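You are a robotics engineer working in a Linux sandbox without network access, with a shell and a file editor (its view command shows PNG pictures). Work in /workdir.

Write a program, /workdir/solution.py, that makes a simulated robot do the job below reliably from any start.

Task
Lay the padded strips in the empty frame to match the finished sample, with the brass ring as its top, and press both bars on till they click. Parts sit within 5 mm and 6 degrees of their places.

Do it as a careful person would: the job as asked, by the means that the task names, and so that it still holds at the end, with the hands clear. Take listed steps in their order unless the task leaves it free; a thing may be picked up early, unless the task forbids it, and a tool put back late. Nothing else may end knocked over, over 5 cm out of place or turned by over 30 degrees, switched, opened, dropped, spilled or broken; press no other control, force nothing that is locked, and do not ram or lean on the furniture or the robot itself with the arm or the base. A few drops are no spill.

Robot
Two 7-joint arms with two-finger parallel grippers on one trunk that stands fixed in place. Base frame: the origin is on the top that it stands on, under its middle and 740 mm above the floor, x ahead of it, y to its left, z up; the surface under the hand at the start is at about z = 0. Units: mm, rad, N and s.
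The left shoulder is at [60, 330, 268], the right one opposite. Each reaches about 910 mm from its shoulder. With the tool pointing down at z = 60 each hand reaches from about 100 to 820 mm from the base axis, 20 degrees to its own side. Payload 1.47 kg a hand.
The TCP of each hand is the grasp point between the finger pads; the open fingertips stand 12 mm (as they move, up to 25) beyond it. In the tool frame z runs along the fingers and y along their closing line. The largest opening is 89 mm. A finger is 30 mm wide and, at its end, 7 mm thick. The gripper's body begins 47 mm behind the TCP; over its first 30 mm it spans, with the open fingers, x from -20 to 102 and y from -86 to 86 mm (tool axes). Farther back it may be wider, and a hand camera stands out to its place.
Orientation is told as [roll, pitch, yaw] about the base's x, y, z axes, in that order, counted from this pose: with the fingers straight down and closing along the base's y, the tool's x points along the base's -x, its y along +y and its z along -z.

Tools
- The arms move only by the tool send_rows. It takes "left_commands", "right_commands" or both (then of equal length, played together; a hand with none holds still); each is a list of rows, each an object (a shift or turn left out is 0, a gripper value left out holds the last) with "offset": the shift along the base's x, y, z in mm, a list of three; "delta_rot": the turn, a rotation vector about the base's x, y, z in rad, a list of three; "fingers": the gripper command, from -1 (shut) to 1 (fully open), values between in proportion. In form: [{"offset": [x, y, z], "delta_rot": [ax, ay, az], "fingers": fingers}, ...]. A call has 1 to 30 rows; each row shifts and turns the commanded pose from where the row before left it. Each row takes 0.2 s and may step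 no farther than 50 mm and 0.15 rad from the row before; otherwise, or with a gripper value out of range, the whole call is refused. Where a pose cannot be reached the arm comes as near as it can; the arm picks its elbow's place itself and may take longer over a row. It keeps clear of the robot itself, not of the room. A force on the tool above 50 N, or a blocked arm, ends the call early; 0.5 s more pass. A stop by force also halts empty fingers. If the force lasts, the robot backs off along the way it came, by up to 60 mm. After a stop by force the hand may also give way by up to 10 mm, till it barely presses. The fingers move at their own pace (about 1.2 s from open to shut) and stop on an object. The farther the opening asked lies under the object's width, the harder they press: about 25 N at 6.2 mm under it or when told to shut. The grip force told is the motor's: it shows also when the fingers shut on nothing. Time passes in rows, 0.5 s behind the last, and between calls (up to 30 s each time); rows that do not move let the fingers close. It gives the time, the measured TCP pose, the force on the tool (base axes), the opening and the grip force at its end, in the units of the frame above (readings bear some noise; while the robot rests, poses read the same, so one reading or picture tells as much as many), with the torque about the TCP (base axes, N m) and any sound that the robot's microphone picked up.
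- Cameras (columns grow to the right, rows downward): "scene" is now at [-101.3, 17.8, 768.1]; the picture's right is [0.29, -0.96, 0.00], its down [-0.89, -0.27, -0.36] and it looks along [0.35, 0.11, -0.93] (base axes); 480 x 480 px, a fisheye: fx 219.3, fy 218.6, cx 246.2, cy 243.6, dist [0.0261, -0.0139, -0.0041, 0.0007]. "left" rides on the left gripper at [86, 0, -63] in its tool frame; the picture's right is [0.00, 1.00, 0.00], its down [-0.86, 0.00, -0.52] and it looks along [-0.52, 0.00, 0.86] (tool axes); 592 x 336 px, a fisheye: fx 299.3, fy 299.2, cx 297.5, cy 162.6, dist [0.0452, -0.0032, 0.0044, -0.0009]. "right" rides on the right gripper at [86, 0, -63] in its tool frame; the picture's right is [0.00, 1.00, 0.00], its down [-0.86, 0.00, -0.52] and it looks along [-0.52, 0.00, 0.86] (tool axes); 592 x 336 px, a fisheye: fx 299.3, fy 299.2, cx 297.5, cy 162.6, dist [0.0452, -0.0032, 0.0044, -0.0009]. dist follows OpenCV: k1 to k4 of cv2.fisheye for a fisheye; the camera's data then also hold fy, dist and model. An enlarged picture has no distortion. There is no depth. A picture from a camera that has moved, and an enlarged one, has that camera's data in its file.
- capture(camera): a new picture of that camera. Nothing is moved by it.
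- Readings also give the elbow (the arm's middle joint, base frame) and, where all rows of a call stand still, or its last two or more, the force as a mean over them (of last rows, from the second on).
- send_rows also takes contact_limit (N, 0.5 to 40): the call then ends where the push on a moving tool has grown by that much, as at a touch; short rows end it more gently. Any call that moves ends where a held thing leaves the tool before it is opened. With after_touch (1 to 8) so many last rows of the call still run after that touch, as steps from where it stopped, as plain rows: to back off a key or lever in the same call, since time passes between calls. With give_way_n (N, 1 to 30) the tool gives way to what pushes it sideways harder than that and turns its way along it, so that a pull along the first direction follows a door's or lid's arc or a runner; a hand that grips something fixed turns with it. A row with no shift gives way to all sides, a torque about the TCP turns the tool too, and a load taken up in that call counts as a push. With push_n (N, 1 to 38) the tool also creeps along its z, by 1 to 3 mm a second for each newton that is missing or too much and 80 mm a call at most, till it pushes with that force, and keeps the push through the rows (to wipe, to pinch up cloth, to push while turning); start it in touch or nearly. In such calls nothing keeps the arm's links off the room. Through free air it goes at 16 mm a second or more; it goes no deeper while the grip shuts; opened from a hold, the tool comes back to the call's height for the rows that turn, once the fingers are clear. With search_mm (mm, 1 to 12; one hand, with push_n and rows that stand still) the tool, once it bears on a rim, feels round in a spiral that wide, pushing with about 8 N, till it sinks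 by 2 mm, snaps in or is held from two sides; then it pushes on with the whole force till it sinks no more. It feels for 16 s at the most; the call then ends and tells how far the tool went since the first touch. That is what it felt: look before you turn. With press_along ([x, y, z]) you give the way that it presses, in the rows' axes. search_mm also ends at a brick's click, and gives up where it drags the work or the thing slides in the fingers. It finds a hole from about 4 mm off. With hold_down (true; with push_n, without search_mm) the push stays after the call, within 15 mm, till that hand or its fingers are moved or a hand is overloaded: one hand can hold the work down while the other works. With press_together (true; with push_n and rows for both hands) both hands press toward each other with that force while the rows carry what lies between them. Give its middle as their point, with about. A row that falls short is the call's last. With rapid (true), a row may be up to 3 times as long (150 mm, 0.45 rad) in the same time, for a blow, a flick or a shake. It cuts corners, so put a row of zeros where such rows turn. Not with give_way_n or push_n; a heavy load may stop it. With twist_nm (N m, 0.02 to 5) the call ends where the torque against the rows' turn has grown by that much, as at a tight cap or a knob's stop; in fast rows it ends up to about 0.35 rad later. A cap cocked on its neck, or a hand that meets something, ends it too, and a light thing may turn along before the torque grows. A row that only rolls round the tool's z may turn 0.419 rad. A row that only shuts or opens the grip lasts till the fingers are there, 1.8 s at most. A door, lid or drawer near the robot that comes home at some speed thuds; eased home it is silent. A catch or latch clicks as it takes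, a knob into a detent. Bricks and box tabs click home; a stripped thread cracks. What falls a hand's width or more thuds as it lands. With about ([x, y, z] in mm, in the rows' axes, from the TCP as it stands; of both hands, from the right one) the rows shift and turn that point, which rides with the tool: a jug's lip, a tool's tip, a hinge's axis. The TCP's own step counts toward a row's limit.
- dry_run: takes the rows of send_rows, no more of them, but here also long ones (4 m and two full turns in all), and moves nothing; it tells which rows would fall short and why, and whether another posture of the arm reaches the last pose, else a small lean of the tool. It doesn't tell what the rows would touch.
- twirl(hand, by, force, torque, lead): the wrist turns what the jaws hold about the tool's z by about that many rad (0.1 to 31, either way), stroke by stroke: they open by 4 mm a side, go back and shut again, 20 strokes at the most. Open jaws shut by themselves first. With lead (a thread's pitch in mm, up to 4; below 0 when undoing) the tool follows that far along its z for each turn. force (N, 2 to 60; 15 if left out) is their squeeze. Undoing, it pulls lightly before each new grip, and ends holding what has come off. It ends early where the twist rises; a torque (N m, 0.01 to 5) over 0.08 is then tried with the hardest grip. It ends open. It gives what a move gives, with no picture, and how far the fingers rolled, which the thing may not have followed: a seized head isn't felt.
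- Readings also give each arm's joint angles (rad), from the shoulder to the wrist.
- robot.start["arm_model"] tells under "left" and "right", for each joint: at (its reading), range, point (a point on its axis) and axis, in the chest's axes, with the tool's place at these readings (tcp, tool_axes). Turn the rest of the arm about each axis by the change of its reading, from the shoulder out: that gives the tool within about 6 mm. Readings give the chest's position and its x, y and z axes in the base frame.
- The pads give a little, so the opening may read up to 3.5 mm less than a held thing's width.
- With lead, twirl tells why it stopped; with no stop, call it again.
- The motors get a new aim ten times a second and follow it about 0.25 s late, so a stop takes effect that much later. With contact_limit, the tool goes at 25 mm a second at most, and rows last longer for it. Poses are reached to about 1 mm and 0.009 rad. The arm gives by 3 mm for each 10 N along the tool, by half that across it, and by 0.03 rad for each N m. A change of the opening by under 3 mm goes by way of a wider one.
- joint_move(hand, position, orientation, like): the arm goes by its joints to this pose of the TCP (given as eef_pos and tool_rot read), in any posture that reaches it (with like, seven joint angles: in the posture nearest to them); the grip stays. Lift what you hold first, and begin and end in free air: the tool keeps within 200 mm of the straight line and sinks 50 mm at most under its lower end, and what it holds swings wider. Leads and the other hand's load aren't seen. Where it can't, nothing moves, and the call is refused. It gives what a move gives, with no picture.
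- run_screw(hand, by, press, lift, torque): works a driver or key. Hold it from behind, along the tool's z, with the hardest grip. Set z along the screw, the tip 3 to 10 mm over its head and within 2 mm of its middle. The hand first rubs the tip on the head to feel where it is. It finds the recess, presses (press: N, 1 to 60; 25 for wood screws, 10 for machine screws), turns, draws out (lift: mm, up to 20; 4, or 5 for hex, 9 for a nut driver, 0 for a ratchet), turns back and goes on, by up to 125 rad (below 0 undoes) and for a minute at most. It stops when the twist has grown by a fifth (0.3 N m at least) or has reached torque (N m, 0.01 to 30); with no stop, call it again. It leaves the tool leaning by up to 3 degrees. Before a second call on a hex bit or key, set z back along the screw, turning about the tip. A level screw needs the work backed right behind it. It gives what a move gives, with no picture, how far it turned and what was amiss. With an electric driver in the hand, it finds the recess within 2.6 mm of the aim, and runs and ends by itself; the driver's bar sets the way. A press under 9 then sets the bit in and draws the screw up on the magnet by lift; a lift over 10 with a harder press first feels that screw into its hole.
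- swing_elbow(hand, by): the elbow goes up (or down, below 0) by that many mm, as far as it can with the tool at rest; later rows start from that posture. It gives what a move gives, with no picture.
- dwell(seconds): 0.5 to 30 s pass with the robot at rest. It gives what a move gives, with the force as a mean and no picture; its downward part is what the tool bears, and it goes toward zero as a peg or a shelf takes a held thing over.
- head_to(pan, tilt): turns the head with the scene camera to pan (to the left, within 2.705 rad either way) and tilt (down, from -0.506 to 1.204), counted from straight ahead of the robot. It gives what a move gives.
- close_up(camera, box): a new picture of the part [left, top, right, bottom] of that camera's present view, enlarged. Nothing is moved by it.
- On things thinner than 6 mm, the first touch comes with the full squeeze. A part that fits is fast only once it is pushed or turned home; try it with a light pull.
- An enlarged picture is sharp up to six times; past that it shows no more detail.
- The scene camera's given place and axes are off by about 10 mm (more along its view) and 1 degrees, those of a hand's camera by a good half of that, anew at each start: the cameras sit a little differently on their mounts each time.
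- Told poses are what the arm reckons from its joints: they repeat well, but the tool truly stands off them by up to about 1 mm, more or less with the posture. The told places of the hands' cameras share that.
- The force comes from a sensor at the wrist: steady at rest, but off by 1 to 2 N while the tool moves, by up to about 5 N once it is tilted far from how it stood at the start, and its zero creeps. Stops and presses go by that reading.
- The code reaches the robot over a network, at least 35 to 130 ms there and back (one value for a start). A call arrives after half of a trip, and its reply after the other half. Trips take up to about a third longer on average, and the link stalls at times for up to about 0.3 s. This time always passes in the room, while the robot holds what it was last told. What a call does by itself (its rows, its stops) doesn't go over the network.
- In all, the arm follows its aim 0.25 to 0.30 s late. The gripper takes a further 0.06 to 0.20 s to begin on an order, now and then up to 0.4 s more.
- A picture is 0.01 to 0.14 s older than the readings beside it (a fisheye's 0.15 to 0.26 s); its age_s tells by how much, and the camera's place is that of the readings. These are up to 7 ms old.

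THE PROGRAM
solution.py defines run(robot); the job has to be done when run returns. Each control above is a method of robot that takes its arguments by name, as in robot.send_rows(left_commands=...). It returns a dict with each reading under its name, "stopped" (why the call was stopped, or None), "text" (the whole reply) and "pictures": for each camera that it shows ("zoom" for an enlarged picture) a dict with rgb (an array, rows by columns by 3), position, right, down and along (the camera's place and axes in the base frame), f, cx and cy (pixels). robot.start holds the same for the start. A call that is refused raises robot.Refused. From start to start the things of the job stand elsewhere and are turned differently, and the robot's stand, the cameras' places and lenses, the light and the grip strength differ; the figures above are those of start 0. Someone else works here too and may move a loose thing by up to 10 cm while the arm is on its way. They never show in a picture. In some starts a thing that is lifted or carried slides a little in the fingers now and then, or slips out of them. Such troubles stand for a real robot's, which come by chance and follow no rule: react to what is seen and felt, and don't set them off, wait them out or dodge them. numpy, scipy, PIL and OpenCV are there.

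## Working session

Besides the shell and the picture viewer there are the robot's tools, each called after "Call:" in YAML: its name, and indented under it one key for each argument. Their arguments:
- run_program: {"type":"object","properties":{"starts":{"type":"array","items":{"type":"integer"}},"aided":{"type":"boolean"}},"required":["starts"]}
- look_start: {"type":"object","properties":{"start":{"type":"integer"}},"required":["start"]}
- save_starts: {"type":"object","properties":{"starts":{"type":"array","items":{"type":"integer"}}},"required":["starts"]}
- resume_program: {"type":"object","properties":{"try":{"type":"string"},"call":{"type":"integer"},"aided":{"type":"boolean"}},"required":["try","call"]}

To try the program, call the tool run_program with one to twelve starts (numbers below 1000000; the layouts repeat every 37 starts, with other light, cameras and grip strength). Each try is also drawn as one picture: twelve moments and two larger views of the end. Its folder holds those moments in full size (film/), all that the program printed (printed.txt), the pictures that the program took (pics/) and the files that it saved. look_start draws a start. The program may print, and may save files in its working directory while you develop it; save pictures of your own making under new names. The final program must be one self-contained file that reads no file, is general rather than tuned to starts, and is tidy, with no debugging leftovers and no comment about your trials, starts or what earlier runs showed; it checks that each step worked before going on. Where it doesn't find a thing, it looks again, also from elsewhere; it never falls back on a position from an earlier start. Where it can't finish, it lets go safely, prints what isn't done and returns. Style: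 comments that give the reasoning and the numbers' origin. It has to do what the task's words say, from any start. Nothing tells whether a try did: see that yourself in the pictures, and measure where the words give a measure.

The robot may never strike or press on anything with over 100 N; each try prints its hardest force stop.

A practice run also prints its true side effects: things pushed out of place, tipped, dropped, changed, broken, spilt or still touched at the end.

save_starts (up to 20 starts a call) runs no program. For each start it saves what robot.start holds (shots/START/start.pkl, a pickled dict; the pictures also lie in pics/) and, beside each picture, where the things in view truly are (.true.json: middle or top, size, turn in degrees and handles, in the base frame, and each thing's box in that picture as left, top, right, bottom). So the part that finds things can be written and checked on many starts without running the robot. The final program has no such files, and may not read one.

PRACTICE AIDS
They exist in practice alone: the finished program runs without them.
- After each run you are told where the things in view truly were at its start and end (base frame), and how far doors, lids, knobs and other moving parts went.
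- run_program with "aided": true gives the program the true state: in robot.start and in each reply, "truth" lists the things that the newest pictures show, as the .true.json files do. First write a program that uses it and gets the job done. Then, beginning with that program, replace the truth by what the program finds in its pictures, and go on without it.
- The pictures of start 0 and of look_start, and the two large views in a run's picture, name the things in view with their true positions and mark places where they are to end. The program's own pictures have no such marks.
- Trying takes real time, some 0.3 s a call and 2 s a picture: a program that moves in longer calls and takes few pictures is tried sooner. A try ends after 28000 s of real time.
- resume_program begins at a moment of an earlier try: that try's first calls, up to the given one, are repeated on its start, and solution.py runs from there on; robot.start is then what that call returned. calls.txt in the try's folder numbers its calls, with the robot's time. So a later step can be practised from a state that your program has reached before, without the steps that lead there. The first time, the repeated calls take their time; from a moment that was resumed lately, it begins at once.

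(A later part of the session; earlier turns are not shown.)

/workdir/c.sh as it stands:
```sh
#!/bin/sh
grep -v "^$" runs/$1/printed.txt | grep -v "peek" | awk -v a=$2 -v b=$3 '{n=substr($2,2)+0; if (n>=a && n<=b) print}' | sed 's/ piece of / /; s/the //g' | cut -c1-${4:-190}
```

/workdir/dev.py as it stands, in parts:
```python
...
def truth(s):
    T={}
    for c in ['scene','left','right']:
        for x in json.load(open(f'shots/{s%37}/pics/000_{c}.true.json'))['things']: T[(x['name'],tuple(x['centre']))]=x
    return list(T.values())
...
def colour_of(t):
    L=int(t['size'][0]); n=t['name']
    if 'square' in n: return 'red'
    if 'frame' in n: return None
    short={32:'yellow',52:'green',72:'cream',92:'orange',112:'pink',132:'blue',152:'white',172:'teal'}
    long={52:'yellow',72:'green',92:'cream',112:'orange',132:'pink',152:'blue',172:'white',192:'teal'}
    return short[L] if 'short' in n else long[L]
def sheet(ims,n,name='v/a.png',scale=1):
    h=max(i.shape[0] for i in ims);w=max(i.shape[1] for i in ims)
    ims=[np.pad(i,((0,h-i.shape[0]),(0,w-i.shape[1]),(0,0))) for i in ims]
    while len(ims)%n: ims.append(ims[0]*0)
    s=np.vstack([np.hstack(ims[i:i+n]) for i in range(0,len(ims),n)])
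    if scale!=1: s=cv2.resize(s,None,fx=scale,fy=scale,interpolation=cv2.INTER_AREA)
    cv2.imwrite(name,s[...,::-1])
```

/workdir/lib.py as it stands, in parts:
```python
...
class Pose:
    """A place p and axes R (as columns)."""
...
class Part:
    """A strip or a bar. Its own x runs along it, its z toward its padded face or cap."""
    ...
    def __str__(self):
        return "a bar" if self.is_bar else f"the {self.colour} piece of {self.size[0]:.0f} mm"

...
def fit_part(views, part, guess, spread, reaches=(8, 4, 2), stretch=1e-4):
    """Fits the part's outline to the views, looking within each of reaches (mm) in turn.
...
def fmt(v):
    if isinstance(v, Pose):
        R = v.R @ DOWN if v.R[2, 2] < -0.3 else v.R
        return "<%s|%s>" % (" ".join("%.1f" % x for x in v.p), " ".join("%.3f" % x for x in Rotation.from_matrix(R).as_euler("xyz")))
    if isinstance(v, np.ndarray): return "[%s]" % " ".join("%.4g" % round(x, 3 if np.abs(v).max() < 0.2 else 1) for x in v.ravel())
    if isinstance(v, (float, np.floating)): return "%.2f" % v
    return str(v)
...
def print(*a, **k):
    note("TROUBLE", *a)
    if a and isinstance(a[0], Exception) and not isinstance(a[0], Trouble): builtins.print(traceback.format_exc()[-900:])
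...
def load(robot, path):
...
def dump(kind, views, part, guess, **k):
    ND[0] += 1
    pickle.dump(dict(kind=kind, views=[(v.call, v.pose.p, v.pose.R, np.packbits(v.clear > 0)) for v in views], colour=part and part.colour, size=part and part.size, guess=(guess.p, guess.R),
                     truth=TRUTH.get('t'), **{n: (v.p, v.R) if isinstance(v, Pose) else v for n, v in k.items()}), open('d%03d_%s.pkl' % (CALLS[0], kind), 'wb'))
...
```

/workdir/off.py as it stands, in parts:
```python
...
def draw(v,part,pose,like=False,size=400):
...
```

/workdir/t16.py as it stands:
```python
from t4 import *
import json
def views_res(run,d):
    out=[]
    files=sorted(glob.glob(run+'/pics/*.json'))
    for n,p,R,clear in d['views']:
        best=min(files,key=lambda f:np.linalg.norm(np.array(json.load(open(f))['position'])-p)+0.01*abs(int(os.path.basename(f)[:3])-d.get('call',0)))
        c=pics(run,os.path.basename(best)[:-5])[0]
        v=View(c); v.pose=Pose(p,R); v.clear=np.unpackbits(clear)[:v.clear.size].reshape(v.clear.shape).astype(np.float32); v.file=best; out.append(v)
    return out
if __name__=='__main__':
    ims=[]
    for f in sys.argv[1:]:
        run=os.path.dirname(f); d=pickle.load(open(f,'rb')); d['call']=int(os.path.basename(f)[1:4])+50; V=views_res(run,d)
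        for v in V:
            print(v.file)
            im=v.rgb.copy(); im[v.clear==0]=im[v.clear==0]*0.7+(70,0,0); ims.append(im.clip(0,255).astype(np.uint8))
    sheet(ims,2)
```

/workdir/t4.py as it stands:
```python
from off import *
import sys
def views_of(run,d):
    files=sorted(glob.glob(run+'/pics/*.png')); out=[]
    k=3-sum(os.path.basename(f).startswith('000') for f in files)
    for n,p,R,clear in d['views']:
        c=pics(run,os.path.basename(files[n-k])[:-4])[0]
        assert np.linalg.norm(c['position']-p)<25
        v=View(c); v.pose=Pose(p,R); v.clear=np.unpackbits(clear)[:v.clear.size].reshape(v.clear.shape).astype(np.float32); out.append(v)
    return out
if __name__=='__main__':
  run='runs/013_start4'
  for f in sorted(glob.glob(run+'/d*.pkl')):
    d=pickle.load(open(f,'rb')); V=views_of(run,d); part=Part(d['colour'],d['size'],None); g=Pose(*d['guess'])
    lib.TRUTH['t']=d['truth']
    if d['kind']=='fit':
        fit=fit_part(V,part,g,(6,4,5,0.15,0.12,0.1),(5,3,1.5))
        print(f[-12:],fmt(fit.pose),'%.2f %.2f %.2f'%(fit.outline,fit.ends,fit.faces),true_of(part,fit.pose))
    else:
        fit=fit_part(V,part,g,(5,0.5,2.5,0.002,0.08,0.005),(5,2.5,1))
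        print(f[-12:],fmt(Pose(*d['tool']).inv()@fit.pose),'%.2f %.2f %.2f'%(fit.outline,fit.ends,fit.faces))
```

View /workdir/v/a.png

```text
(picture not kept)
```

```bash
cd /workdir && cat src/d_chart.py | sed -n 1,135p
```

```text
@dataclass
class Blob:
    """A patch of one colour on a chart, taken as a rectangle."""
    pose: Pose
    length: float
    cut: bool     # it runs into ground that wasn't seen, so it may be longer
    view: View


class Chart:
    """Views laid flat at the height of the parts' tops and classed by colour."""

    CELL, HEIGHT = 2.5, 16.0

    def __init__(self, views, low, high):
        xs, ys = (np.arange(a, b, self.CELL) for a, b in zip(low, high))
        self.points = np.stack([*np.meshgrid(xs, ys, indexing="ij"),
                                np.full((len(xs), len(ys)), self.HEIGHT)], -1)
        self.views, self.source = views, np.zeros(self.points.shape[:2], int)
        self.like, best = {}, np.full(self.source.shape, np.inf)
        # Each view has its own exposure, so they are classed first and joined afterward.
        for i, view in enumerate(views):
            uv = view.project(self.points)
            off_middle = np.linalg.norm(uv / view.clear.shape[::-1] - 0.5, axis=-1)
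            take = view.shows(uv) & (off_middle < best)
            best[take], self.source[take] = off_middle[take], i
            for name, like in self.classed(sample(view.colour, uv), view.shows(uv)).items():
                self.like[name] = np.where(take, like, self.like.get(name, np.float32(0)))
        self.seen = best < np.inf

    def classed(self, colour, seen):
        # Shadows are taken out by the brightness of the wood within about 50 mm.
        wood = (classify(colour)["wood"] > 0.9) * seen.astype(np.float32)
        colour[..., 2] -= (cv2.GaussianBlur(wood * colour[..., 2], (0, 0), 20)
                           / (cv2.GaussianBlur(wood, (0, 0), 20) + 0.02))
        like = classify(colour)
        # Pale cloth differs from felt, trays and walls only in being narrow: it is either
        # brighter than what lies on both sides of it, or it has wood on both sides.
        bare = cv2.morphologyEx(like["wood"], cv2.MORPH_OPEN, self.disc(8))
        brighter, on_wood = (cv2.morphologyEx(np.where(seen, image, 1).astype(np.float32),
                                              cv2.MORPH_TOPHAT, self.disc(20))
                             for image in (colour[..., 2], 1 - bare))
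        pale = like["white"] + like.pop("cream")
        like["white"] = np.maximum(pale * (brighter > 0.1), (pale + like["tray"]) * (on_wood > 0.5))
        # Warm light on a wall can come nearer to wood than to any other colour, but not this near.
        like["table"] = np.float32(np.hypot(colour[..., 0], colour[..., 1]) < 0.075)
        return like

    def disc(self, radius):
        return cv2.getStructuringElement(cv2.MORPH_ELLIPSE, (2 * int(radius / self.CELL) + 1,) * 2)

    def within(self, pose, half, margin=0.0):
        return box_distance(pose.inv()(self.points)[..., :2], -half[:2], half[:2]) < margin

    def blobs(self, colour, allowed):
        """The patches of that colour in the allowed cells that are large enough for a part."""
        mask = ((self.like[colour] > 0.4) & allowed).astype(np.uint8)
        # Where two colours meet, their blend makes a thin line of a third; opening drops it.
        mask = cv2.morphologyEx(cv2.medianBlur(mask, 3), cv2.MORPH_OPEN, self.disc(5))
        count, label = cv2.connectedComponents(mask)
        rim = cv2.dilate((~self.seen).astype(np.uint8), self.disc(6)) > 0
        found = []
        for cells in (np.argwhere(label == i) for i in range(1, count)):
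            while len(cells) * self.CELL ** 2 > 300:
                xy = self.points[tuple(cells.T)][:, :2].astype(np.float32)
                own = np.ones(len(xy), bool)
                if min(cv2.minAreaRect(xy)[1]) > 65:
                    own = self.fullest_band(xy)
                (x, y), (a, b), angle = cv2.minAreaRect(xy[own])
                pose = Pose.flat(x, y, self.HEIGHT, np.radians(angle + 90 * (b > a)))
                view = self.views[np.bincount(self.source[tuple(cells[own].T)]).argmax()]
                # Seen at a slant, a part's end face adds to its length.
                sight = pose.inv()(view.pose.p)
                length = max(a, b) - 0.6 * HIGH * abs(sight[0] / sight[2])
                if own.sum() * self.CELL ** 2 > 300:
                    found.append(Blob(pose, length, rim[tuple(cells[own].T)].sum() > 5, view))
                cells = cells[~own]
        return found

    @staticmethod
    def fullest_band(xy):
        """Of parts that touch, the longest: the points in the fullest straight band of 40 mm."""
        bands = []
        for angle in np.arange(0, np.pi, 0.05):
            across = xy @ (np.cos(angle), np.sin(angle))
            middles = np.arange(across.min(), across.max(), 4)
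            bands.append(max(np.abs(across - middles[:, None]) < 20, key=np.sum))
        return max(bands, key=np.sum)

    def find_frame(self):
        """The brown square with the brass ring outside one side; its y points to the ring."""
        brown = self.like["brown"] - 0.3 * self.seen.astype(np.float32)
        grid = np.arange(-130, 130.1, self.CELL)
        grid = np.stack([*np.meshgrid(grid, grid, indexing="ij"), np.zeros((len(grid),) * 2)], -1)
        best = (0.35, None)
        for yaw in np.arange(0, np.pi / 2, 0.045):
            out = np.abs(np.abs(grid @ turn(Z, yaw)).max(-1) - (INNER + OUTER) / 2)
            kernel = (out < 7) / (out < 7).sum() - 0.5 * ((out > 12) & (out < 20)) / (out < 8).sum()
            match = cv2.filter2D(brown, -1, kernel, borderType=cv2.BORDER_CONSTANT)
            if match.max() > best[0]:
                best = (match.max(), Pose.flat(*self.points.reshape(-1, 3)[match.argmax(), :2], 0, yaw))
        if best[1] is None:
            return None
        turns = [best[1] @ Pose.flat(0, 0, 0, k * np.pi / 2) for k in range(4)]
        brass = [self.like["yellow"][self.within(t @ Pose(Y * RING), np.array([16, 16]))].sum()
                 for t in turns]
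        return turns[np.argmax(brass)], max(brass) > 2 * sorted(brass)[-2] + 8

    def find_walls(self):
        """Whatever borders the table behind and at its sides, as three boxes."""
        top = cv2.morphologyEx(cv2.medianBlur(self.like["table"], 5), cv2.MORPH_OPEN, self.disc(18)) > 0
        # Nearer the robot a wooden floor shows beside the table, so only its far half counts.
        xy = self.points[top & (self.points[..., 0] > 480)][:, :2]
        # Each edge is the median of the outermost points in bands of 20 mm across it.
        def edge(across, along):
            bands = (along // 20).astype(int)
            return np.array([(along[bands == b].mean(), across[bands == b].max())
                             for b in np.unique(bands)]).T
        along, far = edge(*xy.T)
        table = Pose.flat(0, 0, 0, -np.arctan(theilslopes(far, along)[0]))
        x, y = (xy @ table.R[:2, :2]).T
        far, left, right = (np.median(edge(*way)[1]) for way in ((x, y), (y, x), (-y, x)))
        return [(table, (far, -3e3, -1e3), (3e3, 3e3, 3e3)),
                (table, (-3e3, -3e3, -1e3), (3e3, -right, 3e3)),
                (table, (250, left, -1e3), (3e3, 3e3, 3e3))]


def frame_edges(view, frame, reach, covered=()):
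    """Matches the rails' upper edges that stand out against what lies beyond them.

    Their lower edges are left out, as shadows blur those; so are the sides that a bar covers.
    """
    # Brown is redder than the line on which wood, felt and trays lie, and darker than wood.
```

```bash
cd /workdir && grep -v "^$" runs/028_start48/printed.txt | grep -v "refused" | awk '{n=substr($2,2)+0; if ((n>=164 && n<=180)||(n>=270 && n<=372)) print}' | sed 's/ piece of / /; s/the //g' | cut -c1-175
```

```text
 206 #164 fit pink 112 mm <143.3 407.7 9.0|-0.000 0.002 0.259> o=0.76 e=[1 1] f=0.89 truth=[142.0, 408.0, 9.0],14.0,0
 215 #169 grip left <169.6 414.8 32.8|0.002 -0.602 -2.890> want=[169 414.5 33] width=19.70 direct=False
 216 #170 set down <110.0 150.0 9.0|0.000 0.000 -1.178> <120.4 124.8 32.9|0.000 -0.600 1.963> way=0
 220 #172 TROUBLE left arm fell short: None
 223 #174 set down <680.0 510.0 9.0|0.000 0.000 1.963> <669.6 535.2 32.9|0.000 -0.600 -1.178> way=0
 230 #178 TROUBLE pink 112 mm met something above table
 233 #180 set down <590.0 570.0 9.0|0.000 0.000 1.571> <590.0 597.2 32.9|0.000 -0.600 -1.571> way=0
 346 #271 locate yellow 52 mm <241.3 -343.5 7.0|1.584 0.017 0.598> length=52.45 o=0.94 e=[1 1] f=0.98
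 351 #275 fit yellow 52 mm <241.1 -341.5 10.0|1.571 0.000 0.604> o=0.81 e=[1 1] f=0.97 truth=[240.0, -342.0, 10.0],34.0,90
 353 #278 fit yellow 52 mm <240.8 -341.9 10.0|1.571 -0.000 0.605> o=0.80 e=[1 1] f=0.95 truth=[240.0, -342.0, 10.0],34.0,90
 360 #281 grip left <241.3 -341.9 39.8|-0.000 0.003 -2.538> want=[240.8 -342 39.3] width=18.00 direct=False
 361 #282 set down <200.0 -120.0 13.0|0.571 0.000 0.393> <190.9 -96.6 29.1|1.000 0.000 -2.749> way=1.00
 374 #290 down <190.7 -96.4 36.3|1.000 0.002 -2.751> want=[190.9 -96.6 29.1] force=[0.4 0 1.3]
 375 #292 peek <190.7 -96.4 36.3|1.000 0.002 -2.751> 22.90 [0.3 -0.2 0.7] [200.0, -128.0, 14.0],14.0,88
 377 #294 peek <187.1 -87.3 37.8|0.998 0.002 -2.751> 22.90 [0.2 -0.6 0.5] [200.0, -128.0, 14.0],14.0,88
 383 #299 locate yellow 52 mm <201.2 -129.4 12.1|1.486 -0.187 0.277> length=52.96 o=0.92 e=[1 1] f=0.98
 386 #302 fit yellow 52 mm <201.4 -127.0 14.9|1.520 -0.169 0.261> o=0.77 e=[1 1] f=0.95 truth=[200.0, -128.0, 14.0],14.0,88
 390 #305 fit yellow 52 mm <199.8 -127.4 15.3|1.505 -0.166 0.252> o=0.77 e=[1 1] f=0.88 truth=[200.0, -128.0, 14.0],14.0,88
 398 #310 grip left <194.1 -126.9 44.1|0.065 0.166 -2.889> want=[194.6 -126.8 44.2] width=18.00 direct=False
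 400 #311 set down <200.0 -120.0 13.0|0.571 0.000 0.393> <190.1 -97.4 28.8|1.000 0.000 -2.749> way=1.00
 412 #319 down <190.4 -97.5 36.6|1.000 -0.002 -2.751> want=[190.1 -97.4 28.8] force=[0.2 -0.1 1.1]
 413 #321 peek <190.4 -97.5 36.5|1.000 -0.002 -2.751> 22.90 [0.1 -0.1 0.5] [201.0, -129.0, 14.0],14.0,88
 414 #323 peek <186.3 -88.4 38.3|0.998 -0.002 -2.751> 22.90 [0.2 -0.3 0.3] [201.0, -129.0, 14.0],14.0,88
 421 #328 locate yellow 52 mm <201.9 -130.4 12.0|1.487 -0.187 0.280> length=52.88 o=0.91 e=[1 1] f=0.98
 424 #331 fit yellow 52 mm <201.4 -127.8 15.3|1.527 -0.157 0.259> o=0.76 e=[1 1] f=0.95 truth=[201.0, -129.0, 14.0],14.0,88
 427 #334 fit yellow 52 mm <200.7 -128.1 15.3|1.513 -0.179 0.260> o=0.79 e=[1 1] f=0.88 truth=[201.0, -129.0, 14.0],14.0,88
 435 #338 grip left <195.1 -127.2 43.5|0.060 0.180 -2.881> want=[195.2 -127.8 44.1] width=18.00 direct=False
 436 #339 set down <200.0 -120.0 13.0|0.571 0.000 0.393> <190.7 -97.7 28.5|1.000 0.000 -2.749> way=1.00
 448 #347 down <190.9 -97.2 36.2|1.003 -0.002 -2.747> want=[190.7 -97.7 28.5] force=[0.3 0.1 1.6]
 449 #349 peek <190.9 -97.2 36.1|1.003 -0.002 -2.747> 22.90 [0.2 -0.3 1] [200.0, -129.0, 14.0],14.0,88
 451 #351 peek <186.6 -88.3 37.7|1.003 -0.002 -2.747> 22.90 [0.4 -0.1 0.8] [200.0, -129.0, 14.0],14.0,88
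 458 #356 locate yellow 52 mm <201.2 -129.9 11.9|1.481 -0.202 0.285> length=53.18 o=0.95 e=[1 1] f=0.99
 460 #359 fit yellow 52 mm <201.0 -127.7 14.9|1.512 -0.158 0.252> o=0.81 e=[1 1] f=0.97 truth=[200.0, -129.0, 14.0],14.0,88
 463 #362 fit yellow 52 mm <200.5 -127.7 15.2|1.511 -0.171 0.250> o=0.81 e=[1 1] f=0.89 truth=[200.0, -129.0, 14.0],14.0,88
 474 #369 grip left <194.2 -128.3 48.9|0.063 0.171 -2.895> want=[195.2 -127.3 44] width=0.00 direct=False
 476 #370 TROUBLE fingers shut to 0.0 mm on yellow 52 mm
```

```bash
cd /workdir && grep -v "^$" runs/028_start54/printed.txt | grep -v "refused\|peek" | awk '{n=substr($2,2)+0; if ((n>=470 && n<=640)) print}' | sed 's/ piece of / /; s/the //g' | awk '!/locate/ || $0 ~ /o=0\.[789]/' | cut -c1-165; echo; ./c.sh 028_start54 170 215 165 | awk '!/locate/ || $0 ~ /o=0\.[789]/'
```

```text
 642 #471 press 3.00 high=-0.20 force=[0 0.1 0.6]
 644 #472 saved 12 real=1038.60
 647 #475 locate blue 132 mm <390.3 180.5 15.8|0.030 -0.005 1.575> length=133.95 o=0.97 e=[1 1] f=1.00
 650 #478 fit blue 132 mm <388.6 181.6 17.0|-0.000 -0.001 1.574> o=0.86 e=[1 1] f=0.99 truth=[389.0, 182.0, 17.0],-90.0,0
 657 #482 grip right <388.5 182.1 45.8|0.007 -0.005 -1.568> want=[388.6 181.6 45.8] width=19.60 direct=True
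 661 #486 in hand <-0.3 -0.0 28.8|0.000 0.000 3.142> <-0.4 0.7 30.2|-0.000 -0.004 3.135> sure=0.72
 661 #487     send_rows ['stopped in row 6 (right hand): held thing left tool; commanded pose is now measured one']
 664 #487 TROUBLE right arm fell short: stopped in row 6 (right hand): held thing left tool; commanded pose is now measured one
 668 #491 locate blue 132 mm <383.6 -295.4 8.6|-0.155 0.029 -0.001> length=131.13 o=0.80 e=[1 1] f=0.96
 668 #491 locate blue 132 mm <435.5 -165.5 13.1|0.011 -0.032 -1.560> length=136.80 o=0.72 e=[1 0.2] f=1.00
 668 #491 locate blue 132 mm <439.1 -173.3 33.0|-0.021 -0.041 -1.561> length=136.75 o=0.76 e=[1 0.7] f=1.00
 672 #494 fit blue 132 mm <384.9 -293.7 12.4|-0.224 -0.019 0.015> o=0.75 e=[1 1] f=0.96 truth=[385.0, -294.0, 10.0],-179.0,90
 676 #496 TROUBLE fingers didn't get down beside blue 132 mm
 682 #500 locate blue 132 mm <382.1 -298.4 6.4|0.226 -0.017 -3.138> length=132.69 o=0.82 e=[1 1] f=0.93
 685 #503 fit blue 132 mm <384.3 -292.8 13.4|-1.536 0.050 -3.112> o=0.79 e=[1 1] f=0.93 truth=[385.0, -294.0, 10.0],-179.0,90
 689 #506 fit blue 132 mm <384.1 -294.3 10.0|1.570 0.001 -3.124> o=0.65 e=[1 1] f=0.90 truth=[385.0, -294.0, 10.0],-179.0,90
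 695 #508 TROUBLE fingers didn't get down beside blue 132 mm
 701 #512 locate blue 132 mm <383.5 -292.9 9.6|-1.535 0.010 0.022> length=132.18 o=0.95 e=[1 1] f=1.00
 701 #512 locate blue 132 mm <439.2 -207.9 32.6|-0.056 -0.053 -1.554> length=138.11 o=0.77 e=[-1 0.7] f=0.86
 706 #515 fit blue 132 mm <384.0 -293.9 11.2|-1.536 -0.008 0.015> o=0.90 e=[1 1] f=0.97 truth=[385.0, -294.0, 10.0],-179.0,90
 709 #518 fit blue 132 mm <384.5 -294.9 12.7|-1.640 -0.015 0.022> o=0.76 e=[1 1] f=0.85 truth=[385.0, -294.0, 10.0],-179.0,90
 719 #523 grip right <400.4 -293.2 45.3|0.080 0.013 -3.117> want=[399.6 -292.5 42.7] width=5.50 direct=False
 721 #524 TROUBLE fingers shut to 5.5 mm on blue 132 mm
 727 #528 locate blue 132 mm <382.9 -297.9 6.2|0.253 -0.016 3.142> length=131.95 o=0.80 e=[1 1] f=0.96
 727 #528 locate blue 132 mm <435.8 -164.7 13.1|0.003 0.001 -1.561> length=138.12 o=0.75 e=[1 1] f=1.00
 732 #531 fit blue 132 mm <385.4 -292.3 13.0|-1.523 0.046 -3.116> o=0.78 e=[1 1] f=0.94 truth=[386.0, -293.0, 10.0],-179.0,90
 735 #534 fit blue 132 mm <384.7 -292.5 10.0|-1.571 0.001 -3.123> o=0.70 e=[1 1] f=0.85 truth=[386.0, -293.0, 10.0],-179.0,90
 744 #539 grip right <369.9 -292.4 40.4|0.007 0.002 -3.126> want=[369.1 -292.8 39.8] width=18.10 direct=False
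 745 #540 set down <620.0 -480.0 13.0|-0.571 -0.000 -0.393> <623.8 -509.3 29.4|1.000 0.000 -0.393> way=1.00
 754 #544 down <623.4 -509.2 29.1|1.002 0.000 -0.395> want=[623.8 -509.3 29.4] force=[0.1 0 1]
 763 #552 locate blue 132 mm <617.3 -486.5 12.8|-0.056 0.005 -0.387> length=128.52 o=0.91 e=[1 1] f=0.73
 766 #555 fit blue 132 mm <615.8 -484.2 9.0|-0.001 -0.000 -0.403> o=0.82 e=[1 1] f=0.93 truth=None
 770 #558 fit blue 132 mm <615.7 -484.8 9.0|-0.001 0.002 -0.394> o=0.72 e=[1 1] f=0.90 truth=None
 778 #561 grip right <601.9 -478.7 38.3|0.004 -0.002 2.744> want=[601.3 -478.8 37.9] width=19.60 direct=False
 779 #562 set down <620.0 -480.0 13.3|-1.000 0.000 2.749> <624.6 -508.5 29.1|1.000 0.000 -0.393> way=1
 789 #566 down <625.4 -508.0 29.6|1.000 -0.002 -0.393> want=[624.6 -508.5 29.1] force=[0.2 -0.8 0.7]
 798 #574 locate blue 132 mm <623.9 -470.7 12.9|-0.057 -0.009 -0.397> length=130.18 o=0.90 e=[1 1] f=0.87
 801 #577 fit blue 132 mm <623.2 -467.7 9.0|-0.001 0.000 -0.389> o=0.44 e=[1 1] f=0.86 truth=[624.0, -470.0, 9.0],157.0,180
 801 #577 TROUBLE views of blue 132 mm don't agree
 805 #581 locate blue 132 mm <623.9 -470.9 12.9|-0.062 -0.006 -0.395> length=129.60 o=0.91 e=[1 1] f=0.85
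 808 #584 fit blue 132 mm <623.0 -468.0 9.0|-0.001 0.000 -0.391> o=0.45 e=[1 1] f=0.87 truth=[624.0, -470.0, 9.0],157.0,180
 808 #584 TROUBLE views of blue 132 mm don't agree
 849 #615 locate blue 132 mm <231.8 -662.7 10.0|0.119 0.017 0.389> length=135.69 o=0.77 e=[0.3 1] f=0.88
 849 #615 locate blue 132 mm <91.6 -896.6 14.2|-0.085 0.003 0.049> length=147.56 o=0.74 e=[-1 1] f=0.01
 852 #618 locate blue 132 mm <230.7 -662.0 4.8|1.573 -0.018 0.385> length=135.12 o=0.86 e=[0.7 1] f=1.00
 857 #622 fit blue 132 mm <226.4 -664.5 9.0|-0.000 -0.000 0.380> o=0.73 e=[0.6 1] f=1.00 truth=[624.0, -470.0, 9.0],157.0,180
 868 #627 grip right <212.3 -670.5 37.5|-0.003 0.000 0.375> want=[211.9 -670.3 37.8] width=19.60 direct=True
 874 #631 in hand <-15.3 0.0 28.5|0.000 0.000 0.000> <-17.6 0.3 28.6|0.000 -0.005 -0.005> sure=0.76
 874 #631 frame <350.3 -170.9 0.0|0.000 0.000 -1.565>
 874 #631 lay <357.4 -104.6 43.7|0.000 0.005 -3.140> rise=6.73 tight=False aside=3.50
 878 #633 lower <361.0 -100.7 61.5|0.000 0.002 -3.140> met=17.82 force=[0.6 -0.3 0.4]
 878 #633 TROUBLE blue 132 mm met something 17.8 mm too high
 884 #638 in hand <-17.6 0.3 28.6|0.000 -0.005 -0.005> <-17.8 0.7 28.8|0.001 -0.008 -0.007> sure=0.86
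 884 #638 frame <350.2 -170.9 0.0|0.000 0.000 -1.567>
 884 #638 lay <357.4 -104.3 43.9|0.001 0.008 3.139> rise=6.56 tight=False aside=8.75
 888 #640 lower <366.5 -95.7 61.2|-0.002 0.004 -3.140> met=17.30 force=[0.6 -0.2 0.6]
 888 #640 TROUBLE blue 132 mm met something 17.3 mm too high

 228 #174 locate cream 92 mm <434.1 -45.3 11.5|-0.110 -0.003 0.051> length=88.15 o=0.86 e=[1 1] f=0.99
 232 #177 fit cream 92 mm <430.3 -45.5 4.5|0.086 0.023 0.039> o=0.76 e=[1 1] f=1.00 truth=[437.0, -45.0, 10.0],-178.0,90
 236 #179 TROUBLE fingers didn't get down beside cream 92 mm
 245 #183 locate cream 92 mm <436.2 -43.4 11.2|1.543 -0.019 0.024> length=90.27 o=0.85 e=[1 1] f=0.70
 249 #186 fit cream 92 mm <436.0 -44.6 13.3|1.564 0.043 0.045> o=0.88 e=[1 1] f=0.89 truth=[437.0, -45.0, 10.0],-178.0,90
 252 #189 fit cream 92 mm <436.8 -44.5 10.0|1.571 0.000 0.047> o=0.73 e=[1 1] f=0.87 truth=[437.0, -45.0, 10.0],-178.0,90
 259 #192 grip right <437.0 -44.5 40.1|0.002 0.000 0.045> want=[436.8 -44.6 39.8] width=18.10 direct=False
 260 #193 set down <620.0 -480.0 13.0|0.571 0.000 2.749> <610.1 -503.3 29.2|-1.000 0.000 2.749> way=-1.00
 269 #197 down <610.1 -503.4 28.8|-0.998 -0.002 2.748> want=[610.1 -503.3 29.2] force=[-0.5 -0.2 0.9]
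 278 #205 locate cream 92 mm <614.3 -479.6 6.0|1.236 0.048 2.727> length=92.19 o=0.80 e=[1 1] f=1.00
 281 #208 fit cream 92 mm <616.7 -480.3 8.4|-1.175 -0.008 -0.400> o=0.43 e=[1 1] f=0.50 truth=[631.0, -561.0, 9.0],-25.0,0
 281 #208 TROUBLE views of cream 92 mm don't agree
 286 #212 locate cream 92 mm <630.2 -560.2 10.5|-0.058 0.043 2.700> length=92.54 o=0.88 e=[1 1] f=1.00
 289 #215 fit cream 92 mm <630.0 -560.5 9.0|-0.000 -0.001 2.711> o=0.82 e=[1 1] f=1.00 truth=[631.0, -561.0, 9.0],-25.0,0
```

```bash
cd /workdir && grep -v "^$" runs/028_start60/printed.txt | grep -v "refused\|peek" | awk '{n=substr($2,2)+0; if ((n>=636 && n<=700)) print}' | sed 's/ piece of / /; s/the //g' | awk '!/locate/ || $0 ~ /o=0\.[789]/' | cut -c1-165; ./c.sh 028_start60 700 811 150 | grep TROUBLE | cut -c11- | sort | uniq -c; grep -v "^$" runs/028_start60/printed.txt | grep " frame <\| lay <\| end <" | cut -c1-110 | tail -22 | head -16; ls runs/028_start60/pics | grep png | tail -50 | head -14 | tr '\n' ' '
```

```text
 869 #638 end <419.3 231.3 50.0|0.003 0.012 1.501> want=[419.8 231.4 50.7] force=[1.4 3.2 -0.1] turn=[0.006 -0.003 0.007]
 875 #642 press 3.00 high=-0.10 force=[0.2 0.3 -0.5]
 876 #643 saved 14 real=1303.24
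 879 #646 locate teal 172 mm <246.6 567.6 18.3|1.519 -0.024 1.539> length=176.34 o=0.85 e=[-1 1] f=1.00
 883 #649 fit teal 172 mm <246.4 560.6 17.0|-0.000 -0.000 1.556> o=0.79 e=[0.9 1] f=0.98 truth=[266.0, 239.0, 15.0],-94.0,0
 892 #655 grip left <245.8 542.6 46.3|-0.005 0.003 1.552> want=[246.2 542.6 46.1] width=19.70 direct=True
 898 #659 in hand <-18.1 -0.0 29.2|0.000 0.000 0.000> <-17.9 -0.3 29.5|-0.000 0.001 0.011> sure=0.96
 898 #659 frame <353.4 244.6 0.0|0.000 0.000 -1.651>
 898 #659 lay <368.2 329.5 44.4|-0.000 -0.001 3.072> rise=6.22 tight=True aside=3.50
 901 #661 lower <372.2 332.7 58.0|0.000 -0.005 3.074> met=5.56 force=[0.1 0.5 0.4]
 901 #661 TROUBLE teal 172 mm met something 5.6 mm too high
 908 #666 in hand <-17.9 -0.3 29.5|-0.000 0.001 0.011> <-17.8 -0.4 29.6|-0.001 0.002 0.013> sure=0.96
 908 #666 frame <353.7 244.5 0.0|0.000 0.000 -1.651>
 908 #666 lay <368.4 329.4 44.6|-0.001 -0.002 3.074> rise=6.10 tight=True aside=8.75
 916 #672 level <373.1 328.3 54.8|0.000 -0.003 3.075> want=[372.8 328.6 55.1] force=[0.3 5.1 3]
 917 #673 lower <368.3 329.0 56.4|-0.004 0.082 3.066> met=0.29 force=[-0.2 2.4 0.1]
 921 #677 end <364.2 330.0 57.1|0.000 0.088 3.080> want=[364.8 329.7 57.4] force=[1.4 2.3 0] turn=[-0.001 -0.003 -0.006]
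 926 #681 press 3.00 high=7.10 force=[0.5 0.1 0]
 928 #682 press 12.00 high=7.10 force=[0 0.1 0.1]
 929 #683 TROUBLE teal 172 mm doesn't lie flat in its place: its top is off by 7.1 mm
 932 #686 locate teal 172 mm <352.1 322.5 36.6|1.441 0.039 -0.045> length=171.22 o=0.85 e=[1 1] f=0.89
 932 #686 locate teal 172 mm <351.1 322.0 35.8|0.017 -0.045 3.105> length=171.97 o=0.92 e=[1 1] f=0.97
 936 #689 fit teal 172 mm <350.4 328.5 27.9|0.424 -0.057 3.082> o=0.43 e=[1 1] f=0.85 truth=[266.0, 233.0, 15.0],-92.0,0
 936 #689 TROUBLE views of teal 172 mm don't agree
 939 #692 locate teal 172 mm <350.4 321.7 35.5|-0.012 -0.021 3.091> length=173.90 o=0.91 e=[1 1] f=0.91
 939 #692 locate teal 172 mm <349.5 322.6 34.3|-0.006 -0.019 3.089> length=175.43 o=0.91 e=[1 1] f=0.94
 942 #695 fit teal 172 mm <351.2 325.0 32.4|-1.475 -0.062 3.109> o=0.47 e=[1 1] f=0.81 truth=[266.0, 233.0, 15.0],-92.0,0
 942 #695 TROUBLE views of teal 172 mm don't agree
 944 #698 locate teal 172 mm <349.6 322.5 34.6|-0.006 -0.023 3.093> length=174.70 o=0.90 e=[1 1] f=0.94
     19 TROUBLE views of teal 172 mm don't agree
 638 #463 lay <346.3 270.9 45.0|0.000 0.004 3.088> rise=5.91 tight=False aside=3.50
 643 #467 end <346.0 270.5 50.9|0.002 0.004 3.086> want=[345.8 270.6 50.9] force=[0.5 -0.3 0.3] turn=[0.002 -0
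 672 #487 frame <353.9 245.2 0.0|0.000 0.000 -1.625>
 672 #487 lay <380.3 236.9 44.0|-0.000 0.006 -1.632> rise=6.97 tight=False aside=3.50
 676 #490 end <379.9 236.7 51.2|-0.002 0.005 -1.634> want=[379.9 236.6 50.9] force=[0.4 -0.1 0.4] turn=[0.001 
 727 #530 frame <354.0 244.8 0.0|0.000 0.000 -1.625>
 727 #530 lay <347.3 291.0 44.2|0.000 0.006 3.079> rise=6.75 tight=False aside=3.50
 734 #536 end <346.8 290.6 50.5|-0.004 0.011 3.080> want=[346.9 290.6 50.9] force=[0.5 -0.2 0.5] turn=[-0.004 
 758 #556 frame <353.6 245.0 0.0|0.000 0.000 -1.622>
 758 #556 lay <399.5 242.7 45.2|-0.000 0.006 1.511> rise=5.69 tight=False aside=3.50
 765 #562 end <399.4 241.8 50.7|-0.004 0.002 1.515> want=[399.1 242.3 50.9] force=[0.4 0 0.6] turn=[-0.004 0.0
 828 #607 frame <354.1 245.1 0.0|0.000 0.000 -1.648>
 828 #607 lay <349.2 311.5 43.6|-0.000 0.001 3.074> rise=7.00 tight=False aside=3.50
 835 #613 end <349.3 310.9 49.9|0.002 0.004 3.074> want=[348.7 311.2 50.6] force=[0.3 0.2 -0.8] turn=[0.002 0.
 862 #632 frame <354.9 245.2 0.0|0.000 0.000 -1.646>
 862 #632 lay <420.2 231.8 43.7|0.000 0.006 1.508> rise=7.00 tight=False aside=3.50
661_left.png 675_left.png 678_left.png 686_left.png 701_left.png 704_left.png 714_left.png 721_left.png 742_left.png 745_left.png 748_left.png 751_left.png 754_left.png 757_left.png 
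```

```bash
cd /workdir && cat > u2.py <<'E'
from t16 import *
ims=[]
for run,n,col in (('runs/028_start60',649,'teal'),('runs/028_start53',83,'white')):
    d=pickle.load(open(run+'/d%03d_fit.pkl'%n,'rb')); d['call']=n+60; V=views_res(run,d)
    part=Part(col,d['size'],None)
    f=fit_part(V,part,Pose(*d['guess']),(6,4,5,0.15,0.12,0.1),(5,3,1.5))
    print(fmt(f.pose),f.outline,f.faces,f.ends,[v.file for v in V])
    for v in V: ims+=[draw(v,part,f.pose),draw(v,part,f.pose,True)]
sheet(ims,8)
E
python3 u2.py
```

```text
<245.8 562.0 17.4|1.270 -0.019 1.547> 0.7280210047953596 0.9535891458038384 [np.float64(1.0), np.float64(1.0)] ['runs/028_start60/pics/701_left.json', 'runs/028_start60/pics/704_left.json']
<467.3 442.7 18.9|-0.039 -0.030 -1.541> 0.8192328186221776 0.7142792641967907 [np.float64(0.8461538461538461), np.float64(1.0)] ['runs/028_start53/pics/096_left.json', 'runs/028_start53/pics/099_left.json']
```

View /workdir/v/a.png

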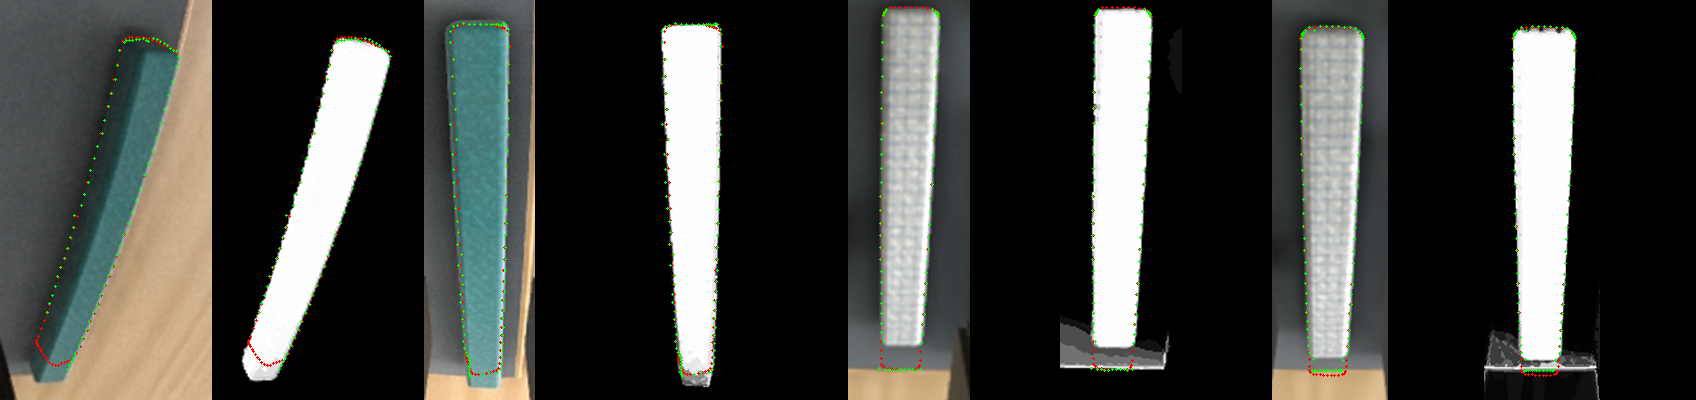

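```bash
cd /workdir && cat fake.py | head -30; ls runs | tr '\n' ' '; cat > mk.py <<'E'
# collect the benchmark cases
from off import *
import json
def cases(run):
    files=sorted(glob.glob(run+'/pics/*.json')); J=[json.load(open(f)) for f in files]
    base=sum(os.path.basename(f).startswith('000') for f in files)
    out=[]
    for f in sorted(glob.glob(run+'/d*_fit.pkl')):
        try: d=pickle.load(open(f,'rb'))
        except Exception as e: continue
        V=[]
        for n,p,R,clear in d['views']:
            i=n-(3-base)
            if i>=len(J) or np.linalg.norm(np.array(J[i]['position'])-p)>25: V=None; break
            V.append((files[i][:-5],p,R,clear))
        if not V: continue
        g=d['guess'][0]; T=None; other=None
        for t in d['truth'] or []:
            if 'frame' in t['name']: continue
            if np.linalg.norm((np.array(t['centre'])-g)[:2])<32:
                if colour_of(t)==d['colour'] and abs(t['size'][0]-d['size'][0])<3: T=t
                elif colour_of(t)==d['colour']: other=t
        c=dict(run=run,call=int(os.path.basename(f)[1:].split('_')[0]),views=V,colour=d['colour'],size=d['size'],guess=d['guess'],T=T,other=other,all=d['truth'])
        if out and out[-1]['views'][0][0]==V[0][0]: c['guess']=out[-1]['guess']; out[-1]=c
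        else: out.append(c)
    return out
C=[]
for run in sorted(glob.glob('runs/0[123]*')):
    if os.path.exists(run+'/prep.pkl'):
        c=cases(run); C+=c
        if c: print(run[5:],len(c),sum(x['T'] is not None for x in c),end='; ')
pickle.dump(C,open('cases.pkl','wb'))
print(len(C)); print(C[-40]['T'])
import collections
print(collections.Counter((c['T']['tilt']) for c in C if c['T']))
print(collections.Counter((c['colour'],c['T'] is not None) for c in C))
E
python3 mk.py
```

```text
from off import *
class Fake:
    class Refused(Exception): pass
    def __init__(s): s.start={}
def job_of(path):
    j=load(Fake(),path); lib.JOB=j; return j
def parked(j):
    for a in j.arms:
        j.readings[a.hand+'_joint angles']=PARKED.copy(); t=a.tool_at(PARKED)
        j.readings[a.hand+'_eef_pos']=t.p; j.readings[a.hand+'_tool_rot']=Rotation.from_matrix(t.R@DOWN).as_euler('xyz'); j.readings[a.hand+'_gripper_width']=34; a.aim=t
002_start1 004_start0 005_start4 006_start0 007_start0 008_start0 009_start0 010_start16 011_start0 011_start1 011_start10 011_start11 011_start2 011_start3 011_start4 011_start5 011_start6 011_start7 011_start8 011_start9 012_start0 013_start0 013_start4 014_start4 015_start4 016_start4 017_start0 017_start1 018_start0 018_start1 019_start1 019_start4 020_start1 021_start1 022_start1 023_start0 023_start2 023_start29 023_start4 024_start0 024_start18 024_start2 024_start26 024_start27 024_start29 025_start26 026_start18 027_start27 028_start38 028_start40 028_start41 028_start45 028_start47 028_start48 028_start50 028_start51 028_start53 028_start54 028_start57 028_start60 013_start4 6 6; 017_start1 2 2; 018_start0 5 0; 018_start1 16 14; 019_start1 16 15; 019_start4 16 16; 023_start0 16 15; 023_start2 8 5; 023_start29 23 19; 023_start4 23 18; 024_start0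 27 21; 024_start18 15 13; 024_start2 32 28; 024_start26 9 9; 024_start27 42 18; 024_start29 24 19; 028_start38 22 19; 028_start40 26 26; 028_start41 27 22; 028_start45 31 30; 028_start47 4 4; 028_start48 21 21; 028_start50 24 18; 028_start51 26 20; 028_start53 17 1; 028_start54 32 20; 028_start57 26 20; 028_start60 45 21; 581
{'name': 'long padded strip', 'centre': [370.0, 477.0, 17.0], 'size': [92.0, 20.0, 18.0], 'yaw': -108.0, 'tilt': 0, 'foot_top_z': [8.0, 26.0]}
Counter({0: 368, 90: 24, 5: 8, 88: 7, 7: 6, 87: 6, 8: 3, 11: 2, 57: 2, 180: 2, 9: 2, 2: 1, 3: 1, 19: 1, 53: 1, 55: 1, 56: 1, 4: 1, 14: 1, 15: 1, 17: 1})
Counter({('white', True): 92, ('yellow', True): 66, ('pink', True): 63, ('cream', True): 53, ('brown', False): 51, ('blue', True): 46, ('red', True): 36, ('green', True): 30, ('orange', True): 27, ('teal', True): 27, ('white', False): 23, ('teal', False): 22, ('green', False): 19, ('orange', False): 13, ('blue', False): 8, ('cream', False): 4, ('pink', False): 1})
```

```bash
cd /workdir && python3 - <<'E'
from off import *
C=pickle.load(open('cases.pkl','rb'))
for i,c in enumerate(C):
    if c['T'] and c['T']['tilt'] not in (0,90,88,87): print(i,c['run'][5:],c['call'],c['colour'],c['size'][0],c['T']['centre'],c['T']['tilt'],c['T']['foot_top_z'],len(c['views']))
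import collections
print(sorted(collections.Counter((t.get('tilt',0)) for s in range(37) for t in truth(s) if 'frame' not in t['name']).items()))
print([(s,colour_of(t),t['size'][0],t['tilt'],t['centre'][2],t['foot_top_z']) for s in range(37) for t in truth(s) if 'frame' not in t['name'] and 12<t.get('tilt',0)<89])
print([(i,c['run'][5:],c['call'],c['colour'],c['size'][0]) for i,c in enumerate(C) if c['other'] and not c['T']])
E
```

```text
2 013_start4 129 white 152.0 [540.0, 564.0, 15.0] 5 [0.0, 30.0] 2
47 019_start4 125 white 152.0 [540.0, 564.0, 15.0] 5 [0.0, 30.0] 2
52 019_start4 253 pink 112.0 [535.0, 591.0, 14.0] 8 [0.0, 28.0] 2
71 023_start0 372 green 52.0 [195.0, 377.0, 12.0] 7 [0.0, 24.0] 2
72 023_start0 388 green 52.0 [195.0, 377.0, 12.0] 7 [0.0, 24.0] 2
73 023_start0 399 green 52.0 [195.0, 377.0, 12.0] 7 [0.0, 24.0] 2
87 023_start29 135 pink 132.0 [533.0, -489.0, 14.0] 11 [0.0, 28.0] 2
105 023_start29 637 teal 192.0 [430.0, -157.0, 19.0] 2 [6.0, 31.0] 3
110 023_start4 126 white 152.0 [540.0, 564.0, 15.0] 5 [0.0, 30.0] 2
141 024_start0 355 green 52.0 [195.0, 377.0, 12.0] 7 [0.0, 24.0] 2
142 024_start0 371 green 52.0 [195.0, 377.0, 12.0] 7 [0.0, 24.0] 2
143 024_start0 386 green 52.0 [195.0, 377.0, 12.0] 7 [0.0, 24.0] 2
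151 024_start0 603 teal 172.0 [149.0, -28.0, 13.0] 3 [0.0, 27.0] 3
178 024_start2 206 cream 72.0 [542.0, -456.0, 14.0] 8 [0.0, 28.0] 2
189 024_start2 469 blue 132.0 [433.0, 273.0, 15.0] 19 [-1.0, 30.0] 2
190 024_start2 485 blue 132.0 [436.0, -102.0, 24.0] 53 [5.0, 43.0] 3
191 024_start2 498 blue 132.0 [435.0, -102.0, 24.0] 57 [5.0, 43.0] 2
192 024_start2 515 blue 132.0 [435.0, -102.0, 24.0] 55 [5.0, 43.0] 3
193 024_start2 530 blue 132.0 [435.0, -102.0, 24.0] 57 [5.0, 43.0] 2
194 024_start2 544 blue 132.0 [436.0, -102.0, 24.0] 56 [5.0, 43.0] 3
200 024_start2 673 teal 172.0 [226.0, -424.0, 17.0] 5 [0.0, 33.0] 2
232 024_start27 509 teal 172.0 [174.0, -559.0, 14.0] 4 [0.0, 28.0] 2
260 024_start29 172 pink 132.0 [533.0, -489.0, 14.0] 11 [0.0, 28.0] 2
330 028_start41 126 white 152.0 [540.0, 564.0, 15.0] 5 [0.0, 30.0] 2
420 028_start50 314 yellow 52.0 [274.0, -718.0, 15.0] 14 [-1.0, 30.0] 2
456 028_start51 601 teal 192.0 [195.0, 547.0, 15.0] 5 [0.0, 30.0] 2
501 028_start54 577 blue 132.0 [624.0, -470.0, 9.0] 180 [0.0, 18.0] 2
502 028_start54 584 blue 132.0 [624.0, -470.0, 9.0] 180 [0.0, 18.0] 2
515 028_start57 209 cream 92.0 [208.0, 387.0, 15.0] 9 [0.0, 30.0] 2
516 028_start57 227 cream 92.0 [208.0, 387.0, 15.0] 9 [0.0, 30.0] 3
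517 028_start57 246 cream 92.0 [207.0, 387.0, 15.0] 8 [0.0, 30.0] 2
522 028_start57 408 red 32.0 [207.0, 292.0, 13.0] 15 [-1.0, 27.0] 2
531 028_start57 618 teal 172.0 [186.0, -177.0, 14.0] 5 [0.0, 28.0] 2
536 028_start60 70 white 172.0 [306.0, 685.0, 17.0] 5 [0.0, 34.0] 2
538 028_start60 125 white 152.0 [522.0, 568.0, 14.0] 17 [-1.0, 29.0] 2
[(0, 497), (3, 7), (4, 7), (5, 8), (6, 4), (7, 4), (8, 2), (9, 3), (11, 2), (12, 1), (13, 1), (14, 1), (15, 1), (16, 1), (17, 1), (18, 1), (19, 1), (20, 1), (25, 1), (90, 11)]
[(2, 'blue', 132.0, 19, 15.0, [-1.0, 30.0]), (3, 'red', 32.0, 18, 13.0, [0.0, 26.0]), (8, 'teal', 172.0, 20, 16.0, [-1.0, 32.0]), (10, 'teal', 172.0, 16, 16.0, [0.0, 33.0]), (13, 'yellow', 52.0, 14, 15.0, [-1.0, 30.0]), (20, 'red', 32.0, 15, 13.0, [-1.0, 27.0]), (23, 'white', 152.0, 17, 14.0, [-1.0, 30.0]), (26, 'red', 32.0, 25, 16.0, [-1.0, 32.0]), (26, 'blue', 152.0, 13, 15.0, [0.0, 30.0])]
[(9, '018_start0', 85, 'white', np.float64(172.0)), (10, '018_start0', 108, 'white', np.float64(172.0)), (11, '018_start0', 124, 'white', np.float64(172.0)), (462, '028_start53', 83, 'white', np.float64(172.0)), (464, '028_start53', 160, 'white', np.float64(152.0)), (468, '028_start53', 192, 'white', np.float64(152.0)), (470, '028_start53', 241, 'white', np.float64(152.0)), (471, '028_start53', 280, 'white', np.float64(152.0)), (472, '028_start53', 308, 'white', np.float64(152.0)), (473, '028_start53', 322, 'white', np.float64(152.0)), (474, '028_start53', 350, 'white', np.float64(152.0)), (475, '028_start53', 388, 'white', np.float64(152.0)), (476, '028_start53', 406, 'white', np.float64(152.0)), (477, '028_start53', 430, 'white', np.float64(152.0)), (503, '028_start54', 622, 'blue', np.float64(132.0)), (505, '028_start54', 669, 'blue', np.float64(132.0)), (508, '028_start54',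 728, 'blue', np.float64(132.0)), (509, '028_start54', 747, 'blue', np.float64(132.0)), (559, '028_start60', 649, 'teal', np.float64(172.0)), (560, '028_start60', 689, 'teal', np.float64(172.0)), (561, '028_start60', 695, 'teal', np.float64(172.0)), (562, '028_start60', 701, 'teal', np.float64(172.0)), (563, '028_start60', 707, 'teal', np.float64(172.0)), (564, '028_start60', 713, 'teal', np.float64(172.0)), (565, '028_start60', 719, 'teal', np.float64(172.0)), (566, '028_start60', 725, 'teal', np.float64(172.0)), (567, '028_start60', 731, 'teal', np.float64(172.0)), (568, '028_start60', 737, 'teal', np.float64(172.0)), (569, '028_start60', 743, 'teal', np.float64(172.0)), (570, '028_start60', 749, 'teal', np.float64(172.0)), (571, '028_start60', 755, 'teal', np.float64(172.0)), (572, '028_start60', 761, 'teal', np.float64(172.0)), (573, '028_start60', 767, 'teal', np.float64(172.0)), (574, '028_start60', 773, 'teal', np.float64(172.0)), (575, '028_start60', 779, 'teal', np.float64(172.0)), (576, '028_start60', 785, 'teal', np.float64(172.0)), (577, '028_start60', 791, 'teal', np.float64(172.0)), (578, '028_start60', 797, 'teal', np.float64(172.0)), (579, '028_start60', 803, 'teal', np.float64(172.0)), (580, '028_start60', 809, 'teal', np.float64(172.0))]
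```

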